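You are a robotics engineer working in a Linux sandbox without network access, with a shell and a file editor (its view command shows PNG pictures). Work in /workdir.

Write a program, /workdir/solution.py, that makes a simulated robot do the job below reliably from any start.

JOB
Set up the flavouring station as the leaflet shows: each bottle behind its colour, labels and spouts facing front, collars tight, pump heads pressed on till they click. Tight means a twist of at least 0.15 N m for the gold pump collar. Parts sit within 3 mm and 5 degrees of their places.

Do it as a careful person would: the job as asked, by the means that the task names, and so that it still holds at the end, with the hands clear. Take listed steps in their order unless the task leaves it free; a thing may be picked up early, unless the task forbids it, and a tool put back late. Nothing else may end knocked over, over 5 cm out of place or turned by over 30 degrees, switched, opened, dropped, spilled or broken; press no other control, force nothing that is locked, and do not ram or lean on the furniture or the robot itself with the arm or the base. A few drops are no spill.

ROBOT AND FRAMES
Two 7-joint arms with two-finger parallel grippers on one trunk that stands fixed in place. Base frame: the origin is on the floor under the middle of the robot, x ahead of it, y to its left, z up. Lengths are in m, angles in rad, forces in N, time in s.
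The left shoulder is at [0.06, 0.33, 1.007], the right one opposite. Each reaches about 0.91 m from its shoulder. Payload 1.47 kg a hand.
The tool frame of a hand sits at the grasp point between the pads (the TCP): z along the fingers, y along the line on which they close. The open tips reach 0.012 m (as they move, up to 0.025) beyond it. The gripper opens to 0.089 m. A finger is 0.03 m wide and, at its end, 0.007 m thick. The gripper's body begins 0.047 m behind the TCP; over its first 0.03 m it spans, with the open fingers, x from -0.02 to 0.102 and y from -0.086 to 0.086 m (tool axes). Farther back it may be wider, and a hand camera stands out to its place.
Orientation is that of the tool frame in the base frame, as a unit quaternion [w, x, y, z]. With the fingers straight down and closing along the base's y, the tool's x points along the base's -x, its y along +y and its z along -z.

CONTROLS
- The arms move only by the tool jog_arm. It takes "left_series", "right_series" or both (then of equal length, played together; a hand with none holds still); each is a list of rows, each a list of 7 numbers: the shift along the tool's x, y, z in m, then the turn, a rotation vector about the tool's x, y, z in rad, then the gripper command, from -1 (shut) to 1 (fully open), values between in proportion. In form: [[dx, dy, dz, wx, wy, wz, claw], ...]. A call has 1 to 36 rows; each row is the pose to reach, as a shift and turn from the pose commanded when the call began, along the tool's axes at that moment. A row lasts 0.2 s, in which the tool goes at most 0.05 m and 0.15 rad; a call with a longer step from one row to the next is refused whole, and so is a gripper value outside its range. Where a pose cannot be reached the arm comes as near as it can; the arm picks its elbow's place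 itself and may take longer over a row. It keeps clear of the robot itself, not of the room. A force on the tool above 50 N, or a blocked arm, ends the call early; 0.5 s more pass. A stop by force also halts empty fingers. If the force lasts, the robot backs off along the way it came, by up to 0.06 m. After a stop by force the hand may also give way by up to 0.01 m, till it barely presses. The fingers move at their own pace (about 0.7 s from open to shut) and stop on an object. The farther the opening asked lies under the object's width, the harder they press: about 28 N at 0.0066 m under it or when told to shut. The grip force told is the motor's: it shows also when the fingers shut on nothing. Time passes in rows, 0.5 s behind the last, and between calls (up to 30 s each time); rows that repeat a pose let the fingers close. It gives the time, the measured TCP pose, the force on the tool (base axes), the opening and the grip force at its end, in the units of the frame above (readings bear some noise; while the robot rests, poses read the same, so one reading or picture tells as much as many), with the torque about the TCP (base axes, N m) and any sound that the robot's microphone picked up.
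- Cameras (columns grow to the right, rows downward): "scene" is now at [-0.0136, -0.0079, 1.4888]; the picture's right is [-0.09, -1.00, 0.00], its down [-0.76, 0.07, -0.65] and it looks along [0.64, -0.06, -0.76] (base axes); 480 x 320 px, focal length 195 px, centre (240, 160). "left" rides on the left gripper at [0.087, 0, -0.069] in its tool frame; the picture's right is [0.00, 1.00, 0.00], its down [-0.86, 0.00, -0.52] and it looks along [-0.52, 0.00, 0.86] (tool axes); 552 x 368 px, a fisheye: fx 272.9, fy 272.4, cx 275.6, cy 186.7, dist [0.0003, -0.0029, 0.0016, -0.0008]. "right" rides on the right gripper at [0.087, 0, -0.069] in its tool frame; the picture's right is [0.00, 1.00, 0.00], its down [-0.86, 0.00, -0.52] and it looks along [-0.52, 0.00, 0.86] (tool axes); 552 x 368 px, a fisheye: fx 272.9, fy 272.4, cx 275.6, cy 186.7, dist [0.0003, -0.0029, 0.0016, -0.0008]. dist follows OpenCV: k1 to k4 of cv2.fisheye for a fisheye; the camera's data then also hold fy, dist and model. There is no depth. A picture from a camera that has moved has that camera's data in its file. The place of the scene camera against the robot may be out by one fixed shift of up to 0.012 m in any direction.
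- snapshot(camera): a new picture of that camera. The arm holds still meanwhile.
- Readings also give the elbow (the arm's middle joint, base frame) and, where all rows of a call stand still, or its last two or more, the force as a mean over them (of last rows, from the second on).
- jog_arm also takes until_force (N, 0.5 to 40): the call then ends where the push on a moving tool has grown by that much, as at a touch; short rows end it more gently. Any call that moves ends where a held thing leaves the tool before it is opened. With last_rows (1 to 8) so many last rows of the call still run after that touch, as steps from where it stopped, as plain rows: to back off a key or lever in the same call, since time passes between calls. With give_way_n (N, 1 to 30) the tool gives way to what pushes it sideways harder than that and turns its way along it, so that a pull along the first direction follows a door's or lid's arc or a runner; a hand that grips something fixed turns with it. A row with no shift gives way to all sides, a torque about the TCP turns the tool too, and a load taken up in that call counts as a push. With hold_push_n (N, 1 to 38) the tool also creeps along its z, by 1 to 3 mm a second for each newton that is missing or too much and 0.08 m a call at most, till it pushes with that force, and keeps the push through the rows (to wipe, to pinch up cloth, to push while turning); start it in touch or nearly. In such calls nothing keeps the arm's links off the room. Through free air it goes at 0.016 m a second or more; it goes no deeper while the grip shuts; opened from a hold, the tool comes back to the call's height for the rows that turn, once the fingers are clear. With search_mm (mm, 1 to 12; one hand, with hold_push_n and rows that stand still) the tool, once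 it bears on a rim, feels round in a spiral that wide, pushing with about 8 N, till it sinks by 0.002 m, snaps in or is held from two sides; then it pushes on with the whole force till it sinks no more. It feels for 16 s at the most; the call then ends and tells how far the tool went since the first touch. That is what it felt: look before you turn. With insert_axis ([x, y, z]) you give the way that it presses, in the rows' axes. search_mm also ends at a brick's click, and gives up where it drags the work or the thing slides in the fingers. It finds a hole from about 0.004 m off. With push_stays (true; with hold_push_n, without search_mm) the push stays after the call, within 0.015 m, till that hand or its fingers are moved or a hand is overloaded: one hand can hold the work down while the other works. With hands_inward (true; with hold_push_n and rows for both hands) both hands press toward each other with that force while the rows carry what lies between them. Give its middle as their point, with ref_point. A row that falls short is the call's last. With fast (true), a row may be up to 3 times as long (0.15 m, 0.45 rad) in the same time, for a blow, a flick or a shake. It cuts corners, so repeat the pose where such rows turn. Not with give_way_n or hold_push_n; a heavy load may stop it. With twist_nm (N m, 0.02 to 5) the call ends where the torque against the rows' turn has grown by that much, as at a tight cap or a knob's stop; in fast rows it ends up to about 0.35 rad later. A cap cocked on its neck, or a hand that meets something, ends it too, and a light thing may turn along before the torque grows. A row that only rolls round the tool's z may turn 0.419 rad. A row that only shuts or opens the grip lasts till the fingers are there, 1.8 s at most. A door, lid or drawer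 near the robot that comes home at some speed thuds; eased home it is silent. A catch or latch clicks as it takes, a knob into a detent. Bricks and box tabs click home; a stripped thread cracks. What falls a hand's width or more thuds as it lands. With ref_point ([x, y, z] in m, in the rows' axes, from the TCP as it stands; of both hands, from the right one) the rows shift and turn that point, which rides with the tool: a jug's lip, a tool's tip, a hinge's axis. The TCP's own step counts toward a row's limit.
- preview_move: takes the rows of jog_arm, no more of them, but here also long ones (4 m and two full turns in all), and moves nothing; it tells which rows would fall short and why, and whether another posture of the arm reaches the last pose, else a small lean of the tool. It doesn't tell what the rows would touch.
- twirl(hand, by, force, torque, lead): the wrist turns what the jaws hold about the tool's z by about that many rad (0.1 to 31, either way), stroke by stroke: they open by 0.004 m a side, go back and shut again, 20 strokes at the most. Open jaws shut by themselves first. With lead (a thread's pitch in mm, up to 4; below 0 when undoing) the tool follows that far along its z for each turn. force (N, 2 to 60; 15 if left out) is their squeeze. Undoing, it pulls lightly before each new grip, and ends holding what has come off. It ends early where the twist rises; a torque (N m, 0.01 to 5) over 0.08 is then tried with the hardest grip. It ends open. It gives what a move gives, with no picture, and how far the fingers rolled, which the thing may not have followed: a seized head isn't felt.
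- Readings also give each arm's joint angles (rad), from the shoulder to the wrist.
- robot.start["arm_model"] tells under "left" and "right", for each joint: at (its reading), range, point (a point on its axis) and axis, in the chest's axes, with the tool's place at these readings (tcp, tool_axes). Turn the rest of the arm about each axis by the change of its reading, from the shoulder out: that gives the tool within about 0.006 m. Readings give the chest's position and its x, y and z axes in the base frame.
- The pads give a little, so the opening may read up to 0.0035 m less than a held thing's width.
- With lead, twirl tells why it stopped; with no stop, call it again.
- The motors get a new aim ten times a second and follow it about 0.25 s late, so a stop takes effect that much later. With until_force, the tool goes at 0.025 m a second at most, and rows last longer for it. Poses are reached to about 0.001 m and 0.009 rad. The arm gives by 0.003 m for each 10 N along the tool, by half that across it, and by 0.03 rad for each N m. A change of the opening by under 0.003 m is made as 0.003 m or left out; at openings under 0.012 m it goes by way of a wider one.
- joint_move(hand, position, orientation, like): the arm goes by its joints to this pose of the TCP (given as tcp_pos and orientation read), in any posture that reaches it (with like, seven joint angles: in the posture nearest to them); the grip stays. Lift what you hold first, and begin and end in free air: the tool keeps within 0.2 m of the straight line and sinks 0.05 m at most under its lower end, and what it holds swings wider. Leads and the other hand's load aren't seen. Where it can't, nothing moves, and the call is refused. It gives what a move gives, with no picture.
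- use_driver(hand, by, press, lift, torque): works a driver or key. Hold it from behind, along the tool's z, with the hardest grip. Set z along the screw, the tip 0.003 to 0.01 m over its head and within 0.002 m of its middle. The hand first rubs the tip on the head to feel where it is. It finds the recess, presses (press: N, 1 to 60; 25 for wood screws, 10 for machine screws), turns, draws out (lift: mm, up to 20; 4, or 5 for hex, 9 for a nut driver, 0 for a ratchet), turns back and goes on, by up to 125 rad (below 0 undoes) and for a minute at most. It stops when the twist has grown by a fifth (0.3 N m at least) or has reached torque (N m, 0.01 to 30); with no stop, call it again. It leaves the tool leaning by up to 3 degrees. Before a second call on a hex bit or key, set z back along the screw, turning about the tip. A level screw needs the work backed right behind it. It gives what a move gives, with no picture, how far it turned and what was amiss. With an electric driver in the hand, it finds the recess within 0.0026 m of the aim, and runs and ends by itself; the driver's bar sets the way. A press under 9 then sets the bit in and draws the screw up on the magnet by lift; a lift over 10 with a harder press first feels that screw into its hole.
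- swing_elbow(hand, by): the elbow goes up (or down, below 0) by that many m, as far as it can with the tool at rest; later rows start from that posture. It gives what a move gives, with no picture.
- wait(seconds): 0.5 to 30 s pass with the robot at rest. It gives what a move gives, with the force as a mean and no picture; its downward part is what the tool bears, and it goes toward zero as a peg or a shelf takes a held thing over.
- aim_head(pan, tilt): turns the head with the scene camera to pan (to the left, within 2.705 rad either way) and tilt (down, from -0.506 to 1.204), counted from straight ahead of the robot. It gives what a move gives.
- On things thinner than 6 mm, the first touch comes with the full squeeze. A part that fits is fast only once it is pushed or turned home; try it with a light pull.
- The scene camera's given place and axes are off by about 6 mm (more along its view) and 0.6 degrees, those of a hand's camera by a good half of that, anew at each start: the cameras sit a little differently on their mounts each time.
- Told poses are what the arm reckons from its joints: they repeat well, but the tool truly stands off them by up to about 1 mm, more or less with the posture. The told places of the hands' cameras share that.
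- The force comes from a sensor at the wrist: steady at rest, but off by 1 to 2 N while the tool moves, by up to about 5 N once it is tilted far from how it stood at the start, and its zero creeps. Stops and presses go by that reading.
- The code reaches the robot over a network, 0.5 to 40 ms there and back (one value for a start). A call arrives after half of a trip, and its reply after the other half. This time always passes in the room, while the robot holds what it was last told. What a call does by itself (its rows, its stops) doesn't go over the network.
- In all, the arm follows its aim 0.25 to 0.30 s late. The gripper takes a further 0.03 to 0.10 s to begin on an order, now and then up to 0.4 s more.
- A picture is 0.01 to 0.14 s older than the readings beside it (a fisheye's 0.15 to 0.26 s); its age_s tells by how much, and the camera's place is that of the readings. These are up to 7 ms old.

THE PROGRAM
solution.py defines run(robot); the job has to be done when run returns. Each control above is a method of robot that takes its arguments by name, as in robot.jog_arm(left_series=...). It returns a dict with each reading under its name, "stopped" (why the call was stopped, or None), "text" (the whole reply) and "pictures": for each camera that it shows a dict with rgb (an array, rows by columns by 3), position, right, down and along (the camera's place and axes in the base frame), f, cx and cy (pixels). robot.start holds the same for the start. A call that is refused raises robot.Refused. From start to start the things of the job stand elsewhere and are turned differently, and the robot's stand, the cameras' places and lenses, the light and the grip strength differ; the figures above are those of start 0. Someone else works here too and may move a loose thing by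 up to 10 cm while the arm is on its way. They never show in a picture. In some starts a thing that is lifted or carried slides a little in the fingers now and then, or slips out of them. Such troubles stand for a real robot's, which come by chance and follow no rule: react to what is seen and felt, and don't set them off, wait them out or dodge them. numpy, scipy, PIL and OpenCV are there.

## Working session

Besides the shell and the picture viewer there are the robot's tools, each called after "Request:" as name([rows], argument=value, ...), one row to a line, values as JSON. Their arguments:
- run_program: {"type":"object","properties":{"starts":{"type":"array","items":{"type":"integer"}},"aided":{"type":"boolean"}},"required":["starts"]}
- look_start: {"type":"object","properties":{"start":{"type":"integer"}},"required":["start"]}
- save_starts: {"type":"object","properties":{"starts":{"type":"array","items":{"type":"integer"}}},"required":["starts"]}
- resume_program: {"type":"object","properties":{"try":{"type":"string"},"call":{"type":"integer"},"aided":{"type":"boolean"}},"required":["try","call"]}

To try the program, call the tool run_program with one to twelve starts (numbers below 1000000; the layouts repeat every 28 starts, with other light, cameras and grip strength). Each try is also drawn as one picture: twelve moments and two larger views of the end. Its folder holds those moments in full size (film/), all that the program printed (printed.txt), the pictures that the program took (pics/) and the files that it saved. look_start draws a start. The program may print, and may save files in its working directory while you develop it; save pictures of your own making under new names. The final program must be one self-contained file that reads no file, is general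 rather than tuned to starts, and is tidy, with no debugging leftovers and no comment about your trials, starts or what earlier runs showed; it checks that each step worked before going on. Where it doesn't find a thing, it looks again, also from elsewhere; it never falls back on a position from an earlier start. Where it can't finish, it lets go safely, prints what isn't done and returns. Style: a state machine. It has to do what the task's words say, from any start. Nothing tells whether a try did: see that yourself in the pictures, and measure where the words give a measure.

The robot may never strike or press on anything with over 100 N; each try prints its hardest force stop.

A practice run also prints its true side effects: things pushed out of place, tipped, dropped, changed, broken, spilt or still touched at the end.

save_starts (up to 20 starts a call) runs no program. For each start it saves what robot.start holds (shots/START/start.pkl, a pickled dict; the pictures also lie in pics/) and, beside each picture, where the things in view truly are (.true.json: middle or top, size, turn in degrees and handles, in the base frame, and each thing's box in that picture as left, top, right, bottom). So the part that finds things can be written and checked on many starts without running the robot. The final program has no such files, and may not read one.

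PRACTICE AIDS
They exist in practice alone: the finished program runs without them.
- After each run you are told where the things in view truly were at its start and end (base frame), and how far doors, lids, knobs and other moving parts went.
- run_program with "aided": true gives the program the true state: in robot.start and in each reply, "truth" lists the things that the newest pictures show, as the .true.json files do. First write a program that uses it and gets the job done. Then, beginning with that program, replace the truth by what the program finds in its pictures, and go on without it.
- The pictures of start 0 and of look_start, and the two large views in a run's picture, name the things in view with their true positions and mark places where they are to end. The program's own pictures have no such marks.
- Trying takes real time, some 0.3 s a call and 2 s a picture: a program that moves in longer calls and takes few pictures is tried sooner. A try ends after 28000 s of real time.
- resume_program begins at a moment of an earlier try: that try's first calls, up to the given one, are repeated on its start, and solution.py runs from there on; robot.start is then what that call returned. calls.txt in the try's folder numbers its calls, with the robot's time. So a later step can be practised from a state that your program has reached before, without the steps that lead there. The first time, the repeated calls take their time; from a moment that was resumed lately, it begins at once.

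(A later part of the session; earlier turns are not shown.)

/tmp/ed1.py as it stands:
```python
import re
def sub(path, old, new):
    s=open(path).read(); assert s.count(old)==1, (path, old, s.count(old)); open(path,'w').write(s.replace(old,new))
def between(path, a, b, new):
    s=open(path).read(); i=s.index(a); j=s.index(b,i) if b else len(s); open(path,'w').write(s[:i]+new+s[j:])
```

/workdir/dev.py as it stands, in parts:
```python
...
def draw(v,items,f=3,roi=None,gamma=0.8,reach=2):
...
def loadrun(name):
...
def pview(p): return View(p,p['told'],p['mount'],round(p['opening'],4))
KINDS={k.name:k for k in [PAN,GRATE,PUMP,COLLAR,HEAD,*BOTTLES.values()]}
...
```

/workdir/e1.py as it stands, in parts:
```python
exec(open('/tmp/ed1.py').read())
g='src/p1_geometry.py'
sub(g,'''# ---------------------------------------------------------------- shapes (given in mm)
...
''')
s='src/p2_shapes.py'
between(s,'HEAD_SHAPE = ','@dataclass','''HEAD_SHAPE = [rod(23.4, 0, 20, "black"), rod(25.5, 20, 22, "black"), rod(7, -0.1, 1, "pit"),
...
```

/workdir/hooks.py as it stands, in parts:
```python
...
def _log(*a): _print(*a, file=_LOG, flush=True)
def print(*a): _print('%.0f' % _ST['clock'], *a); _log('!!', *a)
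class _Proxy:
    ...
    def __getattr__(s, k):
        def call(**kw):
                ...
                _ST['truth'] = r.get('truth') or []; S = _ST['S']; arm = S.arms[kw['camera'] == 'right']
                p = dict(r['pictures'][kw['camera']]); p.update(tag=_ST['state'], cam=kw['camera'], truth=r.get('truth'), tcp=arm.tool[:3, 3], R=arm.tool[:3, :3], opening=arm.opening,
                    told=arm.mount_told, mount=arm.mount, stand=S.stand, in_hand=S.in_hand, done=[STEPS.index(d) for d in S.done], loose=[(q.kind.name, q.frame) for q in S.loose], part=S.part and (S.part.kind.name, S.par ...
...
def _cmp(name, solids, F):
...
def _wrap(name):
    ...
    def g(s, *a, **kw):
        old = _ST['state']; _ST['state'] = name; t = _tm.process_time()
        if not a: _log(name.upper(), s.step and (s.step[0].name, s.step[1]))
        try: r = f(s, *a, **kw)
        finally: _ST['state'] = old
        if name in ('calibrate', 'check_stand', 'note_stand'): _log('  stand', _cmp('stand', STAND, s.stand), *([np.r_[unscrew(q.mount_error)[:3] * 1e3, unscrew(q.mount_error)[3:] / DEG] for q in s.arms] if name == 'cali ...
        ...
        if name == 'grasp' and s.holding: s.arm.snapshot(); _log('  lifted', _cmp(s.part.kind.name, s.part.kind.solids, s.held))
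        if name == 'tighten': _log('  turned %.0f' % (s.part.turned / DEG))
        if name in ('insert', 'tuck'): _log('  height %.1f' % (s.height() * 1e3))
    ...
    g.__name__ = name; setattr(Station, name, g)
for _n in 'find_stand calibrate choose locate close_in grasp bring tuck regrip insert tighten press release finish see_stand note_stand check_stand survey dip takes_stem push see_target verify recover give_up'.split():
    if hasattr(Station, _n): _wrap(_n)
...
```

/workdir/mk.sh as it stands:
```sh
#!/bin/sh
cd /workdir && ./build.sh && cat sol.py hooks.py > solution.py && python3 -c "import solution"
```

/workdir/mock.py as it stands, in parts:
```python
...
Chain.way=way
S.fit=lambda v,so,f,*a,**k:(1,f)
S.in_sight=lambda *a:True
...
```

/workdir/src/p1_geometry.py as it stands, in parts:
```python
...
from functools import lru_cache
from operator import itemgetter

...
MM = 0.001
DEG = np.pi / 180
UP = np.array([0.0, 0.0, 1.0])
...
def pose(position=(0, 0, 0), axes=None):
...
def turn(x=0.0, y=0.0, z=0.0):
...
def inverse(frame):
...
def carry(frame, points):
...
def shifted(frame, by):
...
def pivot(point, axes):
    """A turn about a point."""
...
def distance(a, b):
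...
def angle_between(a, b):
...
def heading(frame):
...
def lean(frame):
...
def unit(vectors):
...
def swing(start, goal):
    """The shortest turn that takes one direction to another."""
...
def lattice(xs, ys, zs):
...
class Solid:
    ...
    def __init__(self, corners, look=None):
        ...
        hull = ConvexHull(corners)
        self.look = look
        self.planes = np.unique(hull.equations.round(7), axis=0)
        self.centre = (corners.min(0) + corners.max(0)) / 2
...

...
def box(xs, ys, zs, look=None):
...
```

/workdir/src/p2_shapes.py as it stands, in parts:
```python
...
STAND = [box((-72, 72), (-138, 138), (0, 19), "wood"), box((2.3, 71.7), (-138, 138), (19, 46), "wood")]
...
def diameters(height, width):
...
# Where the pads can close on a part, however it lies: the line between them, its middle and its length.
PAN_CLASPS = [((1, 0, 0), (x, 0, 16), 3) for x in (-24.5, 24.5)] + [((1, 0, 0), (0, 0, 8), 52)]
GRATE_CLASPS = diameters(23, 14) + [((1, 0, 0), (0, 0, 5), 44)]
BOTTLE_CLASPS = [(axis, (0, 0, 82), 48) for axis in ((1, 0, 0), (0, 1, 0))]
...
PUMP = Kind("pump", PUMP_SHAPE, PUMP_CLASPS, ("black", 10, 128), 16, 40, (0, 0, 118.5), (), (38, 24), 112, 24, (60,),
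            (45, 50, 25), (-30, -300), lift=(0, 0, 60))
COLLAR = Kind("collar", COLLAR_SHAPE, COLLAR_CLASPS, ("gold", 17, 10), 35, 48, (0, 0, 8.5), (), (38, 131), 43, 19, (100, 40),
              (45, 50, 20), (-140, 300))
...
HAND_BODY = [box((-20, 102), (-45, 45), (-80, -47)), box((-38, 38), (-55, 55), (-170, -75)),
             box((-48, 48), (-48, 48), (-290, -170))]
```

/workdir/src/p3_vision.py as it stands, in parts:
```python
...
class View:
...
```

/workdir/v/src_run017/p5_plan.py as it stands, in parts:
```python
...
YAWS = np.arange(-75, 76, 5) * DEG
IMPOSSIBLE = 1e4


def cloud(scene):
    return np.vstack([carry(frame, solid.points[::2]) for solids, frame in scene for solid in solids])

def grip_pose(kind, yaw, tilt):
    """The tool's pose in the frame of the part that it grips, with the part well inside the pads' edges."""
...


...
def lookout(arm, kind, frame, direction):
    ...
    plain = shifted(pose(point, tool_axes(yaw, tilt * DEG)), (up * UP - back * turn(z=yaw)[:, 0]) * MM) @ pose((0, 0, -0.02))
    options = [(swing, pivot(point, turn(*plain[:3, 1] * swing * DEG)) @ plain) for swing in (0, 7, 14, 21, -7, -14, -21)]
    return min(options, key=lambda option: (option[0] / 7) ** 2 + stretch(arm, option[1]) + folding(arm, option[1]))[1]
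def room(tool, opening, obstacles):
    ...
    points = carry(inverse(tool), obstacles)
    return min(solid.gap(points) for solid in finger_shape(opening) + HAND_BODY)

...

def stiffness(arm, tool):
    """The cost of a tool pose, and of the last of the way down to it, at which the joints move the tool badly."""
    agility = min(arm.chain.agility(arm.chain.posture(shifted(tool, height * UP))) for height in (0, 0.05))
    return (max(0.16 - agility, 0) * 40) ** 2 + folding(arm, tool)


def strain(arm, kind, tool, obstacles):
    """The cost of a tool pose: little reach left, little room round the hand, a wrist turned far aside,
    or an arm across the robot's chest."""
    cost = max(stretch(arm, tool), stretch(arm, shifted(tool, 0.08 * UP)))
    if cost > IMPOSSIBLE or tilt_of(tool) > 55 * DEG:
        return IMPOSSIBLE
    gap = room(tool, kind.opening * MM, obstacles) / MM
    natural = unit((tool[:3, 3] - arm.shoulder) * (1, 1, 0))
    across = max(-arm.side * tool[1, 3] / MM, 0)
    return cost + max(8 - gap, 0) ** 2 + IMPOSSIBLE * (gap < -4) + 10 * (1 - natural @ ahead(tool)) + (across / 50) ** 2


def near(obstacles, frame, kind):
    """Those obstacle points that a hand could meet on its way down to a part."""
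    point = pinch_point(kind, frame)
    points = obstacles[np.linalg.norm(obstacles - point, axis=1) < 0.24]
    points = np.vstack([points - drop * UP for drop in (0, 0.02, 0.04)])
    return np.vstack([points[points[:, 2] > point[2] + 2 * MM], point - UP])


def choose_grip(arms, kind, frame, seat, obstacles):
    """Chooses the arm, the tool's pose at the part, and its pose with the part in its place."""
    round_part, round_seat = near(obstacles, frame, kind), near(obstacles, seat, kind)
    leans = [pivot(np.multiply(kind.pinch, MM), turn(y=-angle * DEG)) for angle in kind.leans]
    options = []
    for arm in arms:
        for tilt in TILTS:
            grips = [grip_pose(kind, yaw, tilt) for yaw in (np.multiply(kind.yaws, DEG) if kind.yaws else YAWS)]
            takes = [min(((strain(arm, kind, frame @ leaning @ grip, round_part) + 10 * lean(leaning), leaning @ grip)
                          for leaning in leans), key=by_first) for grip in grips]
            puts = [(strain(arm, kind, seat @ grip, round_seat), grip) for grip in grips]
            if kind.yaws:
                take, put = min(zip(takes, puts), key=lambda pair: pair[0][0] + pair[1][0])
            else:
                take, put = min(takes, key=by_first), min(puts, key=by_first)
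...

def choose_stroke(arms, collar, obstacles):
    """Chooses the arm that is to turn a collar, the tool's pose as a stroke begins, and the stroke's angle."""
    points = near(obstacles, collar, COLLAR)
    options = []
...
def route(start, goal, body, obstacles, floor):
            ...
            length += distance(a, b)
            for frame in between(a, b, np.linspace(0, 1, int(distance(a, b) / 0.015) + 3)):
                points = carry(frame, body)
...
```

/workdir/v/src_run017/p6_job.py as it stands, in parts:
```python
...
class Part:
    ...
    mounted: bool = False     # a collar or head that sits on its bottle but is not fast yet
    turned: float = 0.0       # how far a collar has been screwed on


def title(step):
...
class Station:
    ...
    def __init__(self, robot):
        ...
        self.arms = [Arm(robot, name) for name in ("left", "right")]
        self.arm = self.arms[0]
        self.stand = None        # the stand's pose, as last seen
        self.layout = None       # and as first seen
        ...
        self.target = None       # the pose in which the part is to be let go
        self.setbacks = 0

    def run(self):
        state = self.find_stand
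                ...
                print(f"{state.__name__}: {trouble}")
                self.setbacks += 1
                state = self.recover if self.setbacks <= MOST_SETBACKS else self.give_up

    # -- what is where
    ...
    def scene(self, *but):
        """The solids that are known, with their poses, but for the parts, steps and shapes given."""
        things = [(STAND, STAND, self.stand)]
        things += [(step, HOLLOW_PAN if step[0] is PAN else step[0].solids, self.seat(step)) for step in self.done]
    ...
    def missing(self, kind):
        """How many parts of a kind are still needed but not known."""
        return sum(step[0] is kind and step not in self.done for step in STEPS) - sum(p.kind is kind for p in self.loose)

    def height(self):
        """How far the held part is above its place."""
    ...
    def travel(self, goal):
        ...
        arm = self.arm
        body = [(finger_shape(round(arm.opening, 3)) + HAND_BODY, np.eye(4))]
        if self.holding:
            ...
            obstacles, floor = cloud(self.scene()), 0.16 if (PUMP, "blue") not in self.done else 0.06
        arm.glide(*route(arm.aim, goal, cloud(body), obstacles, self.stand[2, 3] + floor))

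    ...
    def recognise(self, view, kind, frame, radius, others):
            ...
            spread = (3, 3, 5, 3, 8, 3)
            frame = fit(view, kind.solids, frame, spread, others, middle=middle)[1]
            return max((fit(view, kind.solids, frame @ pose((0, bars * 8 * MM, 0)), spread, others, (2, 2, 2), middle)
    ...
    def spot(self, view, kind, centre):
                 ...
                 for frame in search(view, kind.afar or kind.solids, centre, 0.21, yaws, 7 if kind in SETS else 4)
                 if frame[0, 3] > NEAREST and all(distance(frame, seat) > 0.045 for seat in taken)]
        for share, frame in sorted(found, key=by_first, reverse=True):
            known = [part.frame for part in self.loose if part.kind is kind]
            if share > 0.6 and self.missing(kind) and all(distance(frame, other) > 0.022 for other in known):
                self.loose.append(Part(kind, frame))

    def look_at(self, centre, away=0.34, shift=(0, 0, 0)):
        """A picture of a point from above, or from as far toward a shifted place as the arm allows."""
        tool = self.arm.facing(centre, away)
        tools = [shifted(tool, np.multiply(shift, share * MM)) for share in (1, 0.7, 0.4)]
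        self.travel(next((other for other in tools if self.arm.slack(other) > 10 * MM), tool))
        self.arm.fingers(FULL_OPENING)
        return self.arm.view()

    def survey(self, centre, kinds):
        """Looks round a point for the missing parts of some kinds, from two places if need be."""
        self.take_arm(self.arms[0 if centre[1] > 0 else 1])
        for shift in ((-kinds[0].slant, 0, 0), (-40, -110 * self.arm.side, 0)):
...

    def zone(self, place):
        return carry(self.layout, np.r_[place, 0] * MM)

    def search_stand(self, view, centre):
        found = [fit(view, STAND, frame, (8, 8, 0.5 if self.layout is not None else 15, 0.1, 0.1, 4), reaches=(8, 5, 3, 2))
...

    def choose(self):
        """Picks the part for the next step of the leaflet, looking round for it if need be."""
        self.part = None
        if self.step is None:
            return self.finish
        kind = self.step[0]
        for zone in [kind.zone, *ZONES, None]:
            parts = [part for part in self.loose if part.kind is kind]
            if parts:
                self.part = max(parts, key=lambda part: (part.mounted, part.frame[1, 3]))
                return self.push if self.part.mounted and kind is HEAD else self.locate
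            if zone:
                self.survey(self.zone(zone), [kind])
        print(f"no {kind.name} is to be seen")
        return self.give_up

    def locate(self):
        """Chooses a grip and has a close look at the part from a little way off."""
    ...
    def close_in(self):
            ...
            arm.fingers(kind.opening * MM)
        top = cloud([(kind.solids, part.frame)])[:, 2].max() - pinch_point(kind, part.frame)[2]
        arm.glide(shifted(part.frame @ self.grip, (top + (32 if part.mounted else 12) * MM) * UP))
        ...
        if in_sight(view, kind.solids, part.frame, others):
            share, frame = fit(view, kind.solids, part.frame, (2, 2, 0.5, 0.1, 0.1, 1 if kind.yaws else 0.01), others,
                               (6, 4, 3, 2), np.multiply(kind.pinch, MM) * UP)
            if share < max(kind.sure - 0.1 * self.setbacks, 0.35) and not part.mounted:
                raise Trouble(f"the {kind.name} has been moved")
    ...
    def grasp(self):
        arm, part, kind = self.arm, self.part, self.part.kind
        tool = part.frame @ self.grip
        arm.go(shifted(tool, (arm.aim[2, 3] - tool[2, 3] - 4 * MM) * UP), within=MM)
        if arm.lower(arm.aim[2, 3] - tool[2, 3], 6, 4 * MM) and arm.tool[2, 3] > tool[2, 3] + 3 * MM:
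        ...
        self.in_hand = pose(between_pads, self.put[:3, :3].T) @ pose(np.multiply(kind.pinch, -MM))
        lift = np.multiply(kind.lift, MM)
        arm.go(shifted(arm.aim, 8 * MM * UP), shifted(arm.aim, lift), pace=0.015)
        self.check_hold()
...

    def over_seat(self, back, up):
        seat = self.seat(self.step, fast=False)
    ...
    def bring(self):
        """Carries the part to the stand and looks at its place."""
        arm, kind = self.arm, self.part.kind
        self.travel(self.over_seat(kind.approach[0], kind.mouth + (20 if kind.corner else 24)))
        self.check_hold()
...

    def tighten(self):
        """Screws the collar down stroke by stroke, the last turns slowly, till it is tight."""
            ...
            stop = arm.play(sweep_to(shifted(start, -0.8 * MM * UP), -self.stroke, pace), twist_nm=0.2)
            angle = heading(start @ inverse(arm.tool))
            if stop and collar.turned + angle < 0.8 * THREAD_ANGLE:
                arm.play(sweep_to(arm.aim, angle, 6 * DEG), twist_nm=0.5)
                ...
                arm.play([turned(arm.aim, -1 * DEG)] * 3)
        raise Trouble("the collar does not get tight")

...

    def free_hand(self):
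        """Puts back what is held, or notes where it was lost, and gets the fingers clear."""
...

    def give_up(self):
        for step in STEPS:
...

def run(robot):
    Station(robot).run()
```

```bash
cd /workdir && cat > e2.py <<'E'
exec(open('/tmp/ed1.py').read())
g='src/p1_geometry.py'
sub(g,'''        self.look = look
''','''        self.look, self.corners = look, corners
''')
sub(g,'from operator import','from itertools import islice\nfrom operator import')
s='src/p2_shapes.py'
sub(s,'(x, 0, 16), 3)','(x, 0, 19), 3)')
sub(s,'diameters(23, 14)','diameters(25, 14)')
sub(s,'''             box((-48, 48), (-48, 48), (-290, -170))]''','''             box((-48, 48), (-48, 48), (-290, -170))]


def hand_shape(opening):
    return finger_shape(opening) + HAND_BODY''')
p='src/p5_plan.py'
sub(p,'''    options = [(swing, pivot(point, turn(*plain[:3, 1] * swing * DEG)) @ plain) for swing in (0, 7, 14, 21, -7, -14, -21)]''',
'''    options = [(angle, pivot(point, turn(*plain[:3, 1] * angle * DEG)) @ plain) for angle in (0, 7, 14, 21, -7, -14, -21)]''')
sub(p,'''in finger_shape(opening) + HAND_BODY)''','''in hand_shape(opening))''')
sub(p,'''IMPOSSIBLE = 1e4
''','''IMPOSSIBLE = 1e4
CLASP_DEPTH = 13 * MM    # of a clasp's middle behind the finger tips
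CLASP_PLAY = 14          # mm by which the fingers open wider than a clasp
''')
sub(p,'''def grip_pose(''','''def bounds(solids, frame):
    """The least and the greatest coordinates of a thing."""
    corners = carry(frame, np.vstack([solid.corners for solid in solids]))
    return corners.min(0), corners.max(0)


def foot(solids, frame):
    return bounds(solids, frame)[0][2]


def skew(kind, frame):
    """How far an upright part is turned from the way it is to face."""
    period = np.pi if kind.corner else 2 * np.pi
    return (heading(frame) + period / 2) % period - period / 2 if kind.yaws else 0.0


def grip_pose(''')
between(p,'def stiffness','def choose_stroke','''def stiffness(arm, tool):
    """The cost of a tool pose, and of the last of the way down to it, at which the joints move the tool badly."""
    postures = [arm.chain.posture(shifted(tool, height * UP)) for height in (0, 0.05)]
    agility, leeway = (min(map(measure, postures)) for measure in (arm.chain.agility, arm.chain.leeway))
    return (max(0.16 - agility, 0) * 40) ** 2 + folding(arm, tool) + IMPOSSIBLE * (leeway < 0.05)


def strain(arm, tool, opening, obstacles):
    """The cost of a tool pose: little reach left, little room round the hand, a wrist turned far aside,
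    or an arm across the robot's chest."""
    cost = max(stretch(arm, tool), stretch(arm, shifted(tool, 0.08 * UP)))
    if cost > IMPOSSIBLE:
        return IMPOSSIBLE
    gap = room(tool, opening * MM, obstacles) / MM
    natural = unit((tool[:3, 3] - arm.shoulder) * (1, 1, 0))
    across = max(-arm.side * tool[1, 3] / MM, 0)
    return cost + max(8 - gap, 0) ** 2 + IMPOSSIBLE * (gap < -4) + 10 * (1 - natural @ ahead(tool)) + (across / 50) ** 2


def near(obstacles, point):
    """Those obstacle points that a hand could meet as its finger tips come down to a point."""
    points = obstacles[np.linalg.norm(obstacles - point, axis=1) < 0.24]
    points = np.vstack([points - drop * UP for drop in (0, 0.02, 0.04)])
    return np.vstack([points[points[:, 2] > point[2] + 2 * MM], point - UP])


def choose_grip(arms, kind, frame, seat, obstacles):
    """Chooses the arm, the tool's pose at the part, and its pose with the part in its place."""
    round_part, round_seat = (near(obstacles, pinch_point(kind, place)) for place in (frame, seat))
    leans = [pivot(np.multiply(kind.pinch, MM), turn(y=-angle * DEG)) for angle in kind.leans]
    options = []
    for arm in arms:
        for tilt in TILTS:
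            grips = [grip_pose(kind, yaw, tilt) for yaw in (np.multiply(kind.yaws, DEG) if kind.yaws else YAWS)]
            takes = [min(((strain(arm, frame @ leaning @ grip, kind.opening, round_part) + 10 * lean(leaning), leaning @ grip)
                          for leaning in leans), key=by_first) for grip in grips]
            puts = [(strain(arm, seat @ grip, kind.opening, round_seat), grip) for grip in grips]
            if kind.yaws:
                take, put = min(zip(takes, puts), key=lambda pair: pair[0][0] + pair[1][0])
            else:
                take, put = min(takes, key=by_first), min(puts, key=by_first)
            cost = take[0] + put[0] + ((tilt - BEST_TILT) / (8 * DEG)) ** 2 + arm.handicap
            if cost < IMPOSSIBLE:
                options.append((cost + stiffness(arm, frame @ take[1]) + stiffness(arm, seat @ put[1]), arm, take[1], put[1]))
    if not options:
        raise Trouble(f"no hand gets at both the {kind.name} and its place")
    return min(options, key=by_first)[1:]


def clasp_poses(kind, frame):
    """Yields the ways in which level pads can take a part as it lies: a cost, the tool's pose, the width,
    and the pose that the part takes on as they shut."""
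    floor = foot(kind.solids, frame) + 1.5 * MM
    for axis, middle, width in kind.clasps:
        across, point = frame[:3, :3] @ axis, carry(frame, np.multiply(middle, MM))
        if abs(across[2]) > 0.45:
            continue
        settled = pivot(point, swing(across, unit(across * (1, 1, 0)))) @ frame
        for yaw in np.arctan2(across[1], across[0]) + np.array([-90, 90]) * DEG:
            for tilt in np.arange(-25, 76, 10) * DEG:
                tool = pose(point, tool_axes(yaw, tilt)) @ pose((0, 0, CLASP_DEPTH - finger_tip(width * MM)))
                rise = max(floor - foot(hand_shape(width * MM), tool), 0)
                if rise < 11 * MM:
                    yield (rise / (3 * MM)) ** 2 + (across[2] / 0.1) ** 2, shifted(tool, rise * UP), width, settled


def landings(kind, in_hand, width, bench, seat):
    """Yields costs and tool poses at which a held part comes down on the bench: upright and facing front,
    or else as near to that as it can rest. An upright pump cannot stand there, and comes down in its place."""
    hand, options = hand_shape(width * MM), []
    for tilt in np.arange(-25, 91, 2.5) * DEG:
        tool = pose(axes=tool_axes(0, tilt))
        quarters = round(lean(tool @ in_hand) / (90 * DEG))
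        misfit = lean(tool @ in_hand) - quarters * 90 * DEG
        fall = max(foot(kind.solids, tool @ in_hand) - foot(hand, tool), 0)
        cost = (IMPOSSIBLE if kind.corner else 200) * quarters + (misfit / (1.5 * DEG)) ** 2 + (fall / (4 * MM)) ** 2
        options.append((cost + ((tilt - BEST_TILT) / (30 * DEG)) ** 2, tilt, quarters == 0, fall))
    cost, tilt, upright, fall = min(options)
    for yaw in np.arange(-90, 91, 10) * DEG:
        tool = pose(axes=tool_axes(yaw, tilt))
        frame = tool @ in_hand
        low, high = bounds(kind.solids, frame)
        shift = bench - np.r_[(low + high)[:2] / 2, low[2] - fall]
        if upright and kind is PUMP:
            shift = seat[:3, 3] - frame[:3, 3]
        yield cost + upright * min((skew(kind, frame) / (10 * DEG)) ** 2, 100), shifted(tool, shift)


def choose_regrasp(arms, kind, frame, bench, seat, obstacles, whim):
    """Chooses how to take a part that lies anyhow and set it down better: the arm, the tool's poses for both,
    the width, and the part's pose once it is gripped. The whim adds to each cost, so that another try differs."""
    round_landing = near(obstacles, pinch_point(kind, seat) if kind is PUMP else bench)
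    options = []
    for cost, take, width, settled in clasp_poses(kind, frame):
        round_part = near(obstacles, carry(take, (0, 0, finger_tip(width * MM))))
        ways = list(landings(kind, inverse(take) @ settled, width, bench, seat))
        for arm in arms:
            first = cost + strain(arm, take, width + CLASP_PLAY, round_part) + arm.handicap + whim()
            if first < IMPOSSIBLE:
                options += [(first + second + strain(arm, land, width + CLASP_PLAY, round_landing), arm, take, land, width, settled)
                            for second, land in ways]
    judged = ((cost + stiffness(arm, take) + stiffness(arm, land), arm, take, land, *rest)
              for cost, arm, take, land, *rest in sorted(options, key=by_first) if cost < IMPOSSIBLE)
    best = min(islice((option for option in judged if option[0] < IMPOSSIBLE), 40), key=by_first, default=None)
    if best is None:
        raise Trouble(f"no hand gets at the {kind.name} as it lies")
    return best[1:]


''')
sub(p,'points = near(obstacles, collar, COLLAR)','points = near(obstacles, pinch_point(COLLAR, collar))')
sub(p,'''            for frame in between(a, b, np.linspace(0, 1, int(distance(a, b) / 0.015) + 3)):''','''            count = int(max(distance(a, b), 0.1 * angle_between(a, b)) / 0.015) + 3
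            for frame in between(a, b, np.linspace(0, 1, count)):''')
j='src/p6_job.py'
between(j,'ZONES = ','TIGHT =','''ZONES = [(-110, 0), (-100, 300), (-100, -300)]    # these cover the table before and beside the stand
BENCH = (-140, 0)    # a free spot before the stand
PROBES = [(0, 0), (2, 0), (-2, 0), (0, 2), (0, -2), (4.5, 0), (-4.5, 0), (3, 3), (-3, -3), (3, -3), (-3, 3)]
SLIDE = 16 * MM      # how far a carried part may slide down in the fingers unnoticed
MOST_SETBACKS = 14
''')
sub(j,'''    turned: float = 0.0       # how far a collar has been screwed on
''','''    turned: float = 0.0       # how far a collar has been screwed on
    touched: bool = False     # so it may no longer stand upright
''')
sub(j,'''        self.setbacks = 0

    def run(self):''','''        self.width = None        # between the pads as they hold the part (mm)
        self.opening = None      # of the fingers as they come and go (mm)
        self.refuge = None       # the tool's pose at which the part can be set down instead
        self.setbacks = 0        # in this step
        self.balks = 0           # setbacks since a part was last lifted
        self.dice = np.random.default_rng(0)

    def run(self):''')
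sub(j,'''                self.setbacks += 1
                state =''','''                self.setbacks += 1
                self.balks += 1
                state =''')
sub(j,'''        things = [(STAND, STAND, self.stand)]''','''        things = [(STAND, STAND, self.stand)]''')
sub(j,'''    def height(self):''','''    def waiting(self, kind):
        return [part for part in self.loose if part.kind is kind]

    def on_table(self, points):
        x, y, _ = carry(inverse(self.layout), points).T
        return (x > -0.25) & (x < 0.12) & (np.abs(y) < 0.56)

    def zone(self, place):
        return carry(self.layout, np.r_[place, 0] * MM)

    @property
    def bench(self):
        return self.stand @ pose(np.r_[BENCH, 0] * MM)

    def height(self):''')
sub(j,''' - sum(p.kind is kind for p in self.loose)''',''' - len(self.waiting(kind))''')
sub(j,'''    def zone(self, place):
        return carry(self.layout, np.r_[place, 0] * MM)

    def search_stand''','''    def look_twice(self, centre, away):
        """Two pictures of a point from different sides."""
        self.take_arm(self.arms[0 if centre[1] > 0 else 1])
        return [self.look_at(centre, away, np.multiply(shift, away / MM))
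                for shift in ((-0.25, 0.25 * self.arm.side, 0), (0, -0.25 * self.arm.side, 0))]

    def suspects(self, kind, last):
        """Yields points at which a strayed part may lie, looking farther round for as long as more are wanted."""
        seat, table = self.seat(self.step, fast=False), self.stand[2, 3]
        if np.linalg.norm(last - seat[:3, 3]) < 0.06:
            yield carry(seat, kind.patch[2] * MM * UP)
        across = np.arange(-0.2, 0.2, 0.3 * kind.patch[1] * MM)
        for away in (0.32, 0.25):
            for centre in [np.r_[last[:2], table], *map(self.zone, ZONES)]:
                views = self.look_twice(centre, away)
                if kind.corner:
                    frames = search(views[0], kind.afar or kind.solids, centre + 6 * MM * UP, 0.21, (-60, -30, 0, 30, 60), 2)
                    yield from filter(self.on_table, (carry(frame, kind.patch[2] * MM * UP) for frame in frames))
                else:
                    points = centre + lattice(across, across, np.arange(0.008, 0.14, 0.6 * kind.patch[1] * MM))
                    yield from find_patches(views, kind, points[self.on_table(points)], self.scene(), 2)

    def inspect(self, kind, point):
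        """A close look from two sides at what lies at a point: how sure it is that this is a part, and its pose."""
        low, high = bounds(kind.solids, np.eye(4))
        views, known = self.look_twice(point, 0.17 + 0.55 * (high - low).max()), self.scene()
        if not kind.corner:
            across = np.linspace(-1, 1, 17) * kind.patch[1] * MM
            point = next(iter(find_patches(views, kind, point + lattice(across, across, 2 * across), known, 1)), point)
        return find_pose(views, kind, point, known)

    def search_stand''')
sub(j,'''        body = [(finger_shape(round(arm.opening, 3)) + HAND_BODY, np.eye(4))]''','''        body = [(hand_shape(round(arm.opening, 3)), np.eye(4))]''')
sub(j,'''        arm.glide(*route(''','''        if angle_between(arm.aim, goal) > 115 * DEG or max(tilt_of(arm.aim), tilt_of(goal)) > 60 * DEG:
            floor = 0.2 if angle_between(arm.aim, goal) > 30 * DEG else floor
        arm.glide(*route(''')
t=open(j).read()
t=t.replace('fit(view, ','fit([view], ').replace('fit(view, kind.solids','fit([view], kind.solids')
open(j,'w').write(t)
sub(j,'if frame[0, 3] > NEAREST and all(','if self.on_table(frame[:3, 3]) and all(')
sub(j,'''            known = [part.frame for part in self.loose if part.kind is kind]
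            if share > 0.6 and self.missing(kind) and all(distance(frame, other) > 0.022 for other in known):''','''            if share > 0.6 and self.missing(kind) and all(distance(frame, part.frame) > 0.022 for part in self.waiting(kind)):''')
between(j,'    def look_at(','    def survey','''    def look_at(self, centre, away=0.34, shift=(0, 0, 0)):
        """A picture of a point from above, or from as far toward a shifted place as the arm and the room allow."""
        arm, obstacles = self.arm, cloud(self.scene())
        tools = (shifted(arm.facing(centre, away + more), np.multiply(shift, share * MM))
                 for more in (0, 0.03, 0.06, 0.1) for share in (1, 0.7, 0.4, 0))
        self.travel(next((tool for tool in tools if arm.slack(tool) > 10 * MM and room(tool, FULL_OPENING, obstacles) > 12 * MM),
                         arm.facing(centre, 0.34)))
        arm.fingers(FULL_OPENING)
        return arm.view()

''')
between(j,'    def choose(self)','    def locate','''    def choose(self):
        """Picks the part for the next step of the leaflet, looking for it first if need be."""
        self.part = None
        if self.step is None:
            return self.finish
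        kind = self.step[0]
        if not self.waiting(kind):
            self.survey(self.zone(kind.zone), [kind])
        if not self.waiting(kind):
            raise Trouble(f"no {kind.name} stands ready")
        self.part = max(self.waiting(kind), key=lambda part: (part.mounted, part.touched, part.frame[1, 3]))
        self.width, self.opening = kind.width, kind.opening
        return self.push if self.part.mounted and kind is HEAD else self.locate

''')
sub(j,'''(2, 2, 0.5, 0.1, 0.1, 1 if kind.yaws else 0.01)''','''(2, 2, 0.05, 0.1, 0.1, 1 if kind.yaws else 0.01)''')
sub(j,'kind.sure - 0.1 * self.setbacks','kind.sure - 0.1 * self.balks')
sub(j,'''        top = cloud([(kind.solids, part.frame)])[:, 2].max() - pinch''','''        top = bounds(kind.solids, part.frame)[1][2] - pinch''')
sub(j,'''        tool = part.frame @ self.grip
        arm.go(shifted(tool, (arm.aim''','''        tool, part.touched = part.frame @ self.grip, True
        arm.go(shifted(tool, (arm.aim''')
between(j,'''        lift = np.multiply(kind.lift, MM)
        arm.go(shifted(arm.aim, 8''','    def over_seat','''        self.refuge = tool if kind is PUMP else self.bench @ inverse(self.in_hand)
        self.lift(kind.lift)
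        return self.bring

    def lift(self, way):
        self.arm.go(shifted(self.arm.aim, 8 * MM * UP), shifted(self.arm.aim, np.multiply(way, MM)), pace=0.015)
        self.check_hold()
        self.balks = 0

    def check_hold(self):
        if not max(0.95 * self.width - 3.5, 1) < self.arm.opening / MM < self.width + 3:
            raise Trouble(f"the fingers do not hold the {self.part.kind.name}")

''')
sub(j,'''        """Carries the part to the stand and looks at its place."""
        arm, kind = self.arm, self.part.kind
''','''        """Carries the part to the stand, low over the table for as long as it can, and looks at its place."""
        arm, kind = self.arm, self.part.kind
        if kind in SETS:
            self.travel(self.over_seat(kind.seat[0] - BENCH[0], 60 - kind.seat[1]))
''')
between(j,'''            angle = heading(start @ inverse(arm.tool))
''','''        raise Trouble("the collar does not get tight")''','''            tight = stop and self.holds_twist(axis, idle)
            angle = heading(start @ inverse(arm.tool))
            if tight and collar.turned + angle < 0.8 * THREAD_ANGLE:
                arm.play(sweep_to(arm.aim, angle, 6 * DEG), twist_nm=0.5)
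                raise Trouble("the collar binds before it is down")
            collar.turned += angle
            if tight:
                return self.release
''')
sub(j,'''    def tighten(self):''','''    def holds_twist(self, axis, idle):
        """Turns on by single degrees; tells whether the twist at rest rises to that of a tight collar."""
        for _ in range(8):
            self.arm.rest()
            if self.twist(axis) - idle > TIGHT:
                return True
            self.arm.play([pivot(axis, turn(z=-1 * DEG)) @ self.arm.aim])
        return False

    def tighten(self):''')
sub(j,'''        arm, kind = self.arm, self.part.kind
        arm.fingers(max(kind.opening * MM, arm.asked))''','''        arm = self.arm
        arm.fingers(max(self.opening * MM, arm.asked))''')
between(j,'    def free_hand','    def give_up','''    # -- states that follow a setback

    def lay_down(self):
        """Lowers the held part at its refuge till it rests on something."""
        clear = (self.part.kind.lift[2] + 10) * MM + SLIDE
        self.travel(shifted(self.refuge, clear * UP))
        if self.arm.lower(clear + 6 * MM, 3.5, 2 * MM):
            self.arm.ease()
        self.part.frame = self.held

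    def free_hand(self):
        """Sets down what is held, or notes where it was lost, and gets the fingers clear."""
        arm, part = self.arm, self.part
        if self.holding and not part.mounted:
            arm.rest()
            part.frame = self.held
            if arm.opening > MM:
                arm.play(arm.path([shifted(arm.aim, (arm.tool[2, 3] - arm.aim[2, 3] + 15 * MM) * UP)], 0.01))
                self.lay_down()
        if part:
            self.let_go()

    def recover(self):
        """Takes up the step afresh, with a new look at the stand and for the part."""
        if self.layout is None:
            return self.find_stand
        self.arm.handicap += 10 * (self.setbacks > 2)
        self.free_hand()
        part, self.part = self.part, None
        self.check_stand()
        if part is None:
            return self.choose if self.step is None or self.waiting(self.step[0]) else self.seek
        if part.mounted:
            return self.choose
        self.forget(part)
        if not part.touched:
            self.survey(np.r_[self.last[:2], self.stand[2, 3]], [part.kind])
        return self.seek if self.missing(part.kind) else self.choose

    def forget(self, part):
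        self.loose.remove(part)
        self.last = part.frame[:3, 3]

    def seek(self):
        """Looks for a part that may lie in any way: first where it was last, then all over the table."""
        kind, refuted = self.step[0], []
        for point in self.suspects(kind, self.zone(kind.zone) if self.last is None else self.last):
            if all(np.linalg.norm(point - other) > 0.015 for other in refuted):
                share, frame = self.inspect(kind, point)
                if share > 0.6:
                    self.part = Part(kind, frame, touched=True)
                    self.loose.append(self.part)
                    return self.judge
                refuted.append(point)
        print(f"a {kind.name} is nowhere to be seen")
        return self.choose if self.waiting(kind) else self.give_up

    def judge(self):
        """Decides what to do with a part that has been found again. One that balks too often is taken another way."""
        part, kind = self.part, self.part.kind
        seat, angle = self.seat(self.step, fast=False), skew(kind, part.frame)
        x, y, z = part.frame[:3, 3]
        rest = min(self.stand[2, 3] + np.array([0, 4, kind.rests]) * MM, key=lambda rest: abs(z - rest))
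        if lean(part.frame) > 5 * DEG:
            return self.pick_up
        if distance(part.frame, seat) < 4 * MM and abs(angle - skew(kind, seat)) < 4 * DEG:
            part.frame = self.target = seat
            part.mounted = kind in (COLLAR, HEAD)
            return self.choose if part.mounted else self.tick_off
        if abs(z - rest) < 3 * MM and abs(angle) < 30 * DEG and self.balks % 4 < 3:
            part.frame = pose((x, y, rest), turn(z=angle))
            return self.choose
        return self.pick_up

    def pick_up(self):
        """Takes a part as it lies and sets it down in a better way. A pump goes straight to its bottle."""
        part, kind, seat = self.part, self.part.kind, self.seat(self.step)
        self.setbacks += 1
        if self.setbacks > MOST_SETBACKS:
            return self.give_up
        arm, take, land, self.width, settled = choose_regrasp(
            self.arms, kind, part.frame, self.bench[:3, 3], seat, cloud(self.scene(part)),
            lambda: self.dice.uniform(0, 15 * (self.setbacks - 2) ** 2 * (self.setbacks > 3)))
        self.opening = self.width + CLASP_PLAY
        self.take_arm(arm)
        clear = bounds(kind.solids, part.frame)[1][2] - foot(hand_shape(self.width * MM), take) + 10 * MM
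        self.travel(shifted(take, (clear + 20 * MM) * UP))
        arm.fingers(self.opening * MM)
        arm.go(shifted(take, clear * UP), within=MM)
        if arm.lower(clear, 6, 3 * MM):
            arm.ease()
        arm.fingers(SHUT)
        self.check_hold()
        self.in_hand = inverse(arm.tool) @ settled
        direct = kind is PUMP and lean(land @ self.in_hand) < 45 * DEG
        if direct:
            self.in_hand = self.in_hand @ pose(axes=turn(z=heading(seat) - heading(land @ self.in_hand)))
        self.refuge = take if direct else land
        self.lift(kind.lift[2] * UP)
        if direct:
            return self.bring
        self.lay_down()
        self.let_go()
        self.forget(part)
        self.part = None
        return self.seek

''')
sub(j,'''        self.setbacks = 0        # in this step
''','''        self.last = None         # where a part that is being sought was last
        self.setbacks = 0        # in this step
''')
sub(j,'''        self.setbacks = 0
        for arm in self.arms:''','''        self.part = self.last = None
        self.setbacks = self.balks = 0
        for arm in self.arms:''')
E
python3 e2.py && ./build.sh && python3 -c "import sol" && grep -n "fit(" src/p6_job.py | cut -c1-150
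```

```text
151:            frame = fit([view], kind.solids, frame, spread, others, middle=middle)[1]
152:            return max((fit([view], kind.solids, frame @ pose((0, bars * 8 * MM, 0)), spread, others, (2, 2, 2), middle)
155:        return fit([view], kind.solids, frame, (3, 3, 0.5, 0.1, 0.1, 4 if kind.yaws else 0.01), others, middle=middle)
220:        found = [fit([view], STAND, frame, (8, 8, 0.5 if self.layout is not None else 15, 0.1, 0.1, 4), reaches=(8, 5, 3, 2))
226:        return fit([view], STAND, self.stand, (2, 2, 0.5, 0.02, 0.02, 1), self.scene(STAND))
247:            share, frame = fit([view], host[0].solids, self.seat(host), spread, self.scene(host), middle=middle)
344:            share, frame = fit([view], kind.solids, part.frame, (2, 2, 0.05, 0.1, 0.1, 1 if kind.yaws else 0.01), others,
566:                share, frame = fit([view], kind.solids, seat, (2, 2, 2, 0.5, 2, 1), others, (3, 2, 2))
```

```bash
cd /workdir && cat > e3.py <<'E'
exec(open('/tmp/ed1.py').read())
j='src/p6_job.py'
sub(j,'max(0.95 * self.width - 3.5, 1)','max(self.width - 4.5, 1)')
sub(j,'''        if angle_between(arm.aim, goal) > 115 * DEG or max(tilt_of(arm.aim), tilt_of(goal)) > 60 * DEG:
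            floor = 0.2 if angle_between(arm.aim, goal) > 30 * DEG else floor
''','''        if angle_between(arm.aim, goal) > (115 if max(tilt_of(arm.aim), tilt_of(goal)) < 60 * DEG else 30) * DEG:
            floor = 0.2    # room for the hand to swing round
''')
h='hooks.py'
sub(h,"p.update(tag=_ST['state'],","p.update(tag=_ST['state'], note=_ST.get('note'), layout=S.layout, step=S.step and STEPS.index(S.step),")
sub(h,"        try: r = f(s, *a, **kw)\n","        if name in ('inspect', 'look_twice'): _ST['note'] = a[1 if name == 'inspect' else 0]\n        try: r = f(s, *a, **kw)\n")
sub(h,"        if name == 'tighten':","""        if name == 'inspect': _log('  inspected', a[1] * 1e3, 'share %.2f' % r[0], 'at', carry(inverse(s.stand), carry(r[1], a[0].patch[2] * MM * UP)) * 1e3, 'z', (r[1][:3, 2] * 100).round(), 'x', (r[1][:3, 0] * 100).round(), _cmp(a[0].name, a[0].solids, r[1]))
        if name == 'lay_down': _log('  laid', 'lean %.0f heading %.0f foot %.1f' % (lean(s.held) / DEG, heading(s.held) / DEG, 1e3 * (foot(s.part.kind.solids, s.held) - s.stand[2, 3])))
        if name == 'tighten':""")
sub(h,"verify recover give_up'","verify recover give_up seek judge pick_up inspect lay_down look_twice'")
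sub(h,"        if not a: _log(name.upper()","        if not a and name != 'lay_down': _log(name.upper()")
sub(h,"def run(robot):\n    S = _ST['S'] = Station(","""_regrasp = choose_regrasp
def choose_regrasp(arms, kind, frame, *a):
    r = arm, take, land, width, settled = _regrasp(arms, kind, frame, *a); d = lambda T: 'yaw %.0f tilt %.0f' % (np.arctan2(*ahead(T)[1::-1]) / DEG, np.arctan2(T[:3, 2] @ ahead(T), -T[2, 2]) / DEG); L = land @ inverse(take) @ settled
    _log('  plan', arm.name, 'w', width, d(take), '->', d(land), 'lean %.0f heading %.0f' % (lean(L) / DEG, heading(L) / DEG)); return r
def run(robot):
    S = _ST['S'] = globals().get('Drill', Station)(""")
sub('mock.py',"S.fit=lambda v,so,f,*a,**k:(1,f)","S.fit=lambda v,so,f,*a,**k:(1,f)")
E
python3 e3.py && ./mk.sh && cat >> dev.py <<'E'
def pscene(p):
    st=Station.__new__(Station); st.stand=p['stand']; st.layout=p.get('layout',p['stand']); st.done=[STEPS[i] for i in p['done']]; st.loose=[Part(KINDS[n],f) for n,f in p['loose']]; st.part=st.in_hand=None
    return st
def crop(v,kind,frame,others=(),size=260,marks=True):
    f=4; c=v.pixels(carry(inverse(v.camera)@frame,np.mean(bounds(kind.solids,np.eye(4)),0))); lo,hi=bounds(kind.solids,np.eye(4))
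    r=int(0.62*(hi-lo).max()*v.focal[0]/np.linalg.norm(frame[:3,3]-v.camera[:3,3]))+8
    im=draw(v,[(kind.solids,inverse(v.camera)@frame,v.relative(others))] if marks else [],f=f)
    im=cv2.copyMakeBorder(im,600,600,600,600,0); x,y=(np.clip(c,0,v.size)*f+600).astype(int); r=min(r*f,590)
    return cv2.resize(im[y-r:y+r,x-r:x+r],(size,size),interpolation=cv2.INTER_AREA)
E
cat > s2.py <<'E'
from dev import *
import time
out=[]
for run,guess,pairs in (('017_start32',(0.565,0.04),[(128,129),(139,141),(142,143)]),('017_start69',(0.64,-0.085),[(109,110),(112,114),(116,119),(120,121)])):
    P=loadrun(run)
    for pr in pairs:
        V=[pview(P[i]) for i in pr]; st=pscene(P[pr[1]]); t=time.time()
        across=np.arange(-.2,.2,.0039); pts=np.r_[guess,.75]+(.05,.03,0)+lattice(across,across,np.arange(.008,.14,.0078))
        F=find_patches(V,HEAD,pts[st.on_table(pts)],st.scene(),3)
        print(run,pr,'base %.0f'%(1e3*distance(V[0].camera,V[1].camera)),[ (f*1e3).round() for f in F],'%.1fs'%(time.time()-t))
        if not F: continue
        f=min(F,key=lambda f:np.linalg.norm(f[:2]-guess))
        sh,fr=find_pose(V,HEAD,f,st.scene()); print('   share %.2f'%sh,fr[:3,3]*1e3,fr[:3,2],fr[:3,0],'%.1fs'%(time.time()-t))
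        out+=[crop(v,HEAD,fr,st.scene()) for v in V]
cv2.imwrite('v/a.png',grid(out,6))
E
python3 s2.py
```

```text
017_start32 (128, 129) base 80 [array([555.,  45., 774.]), array([665.,  53., 820.]), array([661., -17., 820.])] 0.5s
   share 0.94 [554.69  31.15 764.4 ] [ 0.01  1.   -0.04] [0.11 0.04 0.99] 5.7s
017_start32 (139, 141) base 368 [array([555.,  45., 766.]), array([637.,  14., 781.]), array([645., 248., 852.])] 0.4s
   share 0.91 [554.85  53.8  764.69] [ 0.04 -1.   -0.03] [-0.77 -0.01 -0.64] 5.5s
017_start32 (142, 143) base 152 [array([555.,  45., 766.]), array([551.,  77., 781.]), array([555., -95., 758.])] 0.3s
   share 0.89 [554.88  53.35 763.36] [ 0.04 -1.   -0.01] [-0.76 -0.02 -0.65] 5.5s
017_start69 (109, 110) base 105 [array([646., -56., 781.]), array([755.,  53., 828.]), array([771.,  49., 797.])] 0.4s
   share 0.65 [648.37 -74.55 771.91] [ 0.01  0.92 -0.39] [ 0.14 -0.38 -0.91] 5.6s
017_start69 (112, 114) base 64 [array([650., -56., 758.]), array([646., -29., 781.]), array([642.,   6., 805.])] 0.4s
   share 0.78 [658.19 -49.33 763.68] [-0.99  0.15  0.  ] [0.13 0.85 0.51] 5.6s
017_start69 (116, 119) base 232 [array([650., -64., 766.]), array([728., -64., 781.]), array([724., 135., 789.])] 0.4s
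   share 0.95 [645.25 -64.66 775.51] [ 0.04 -0.16 -0.99] [-0.11  0.98 -0.16] 5.6s
017_start69 (120, 121) base 271 [] 0.4s
```

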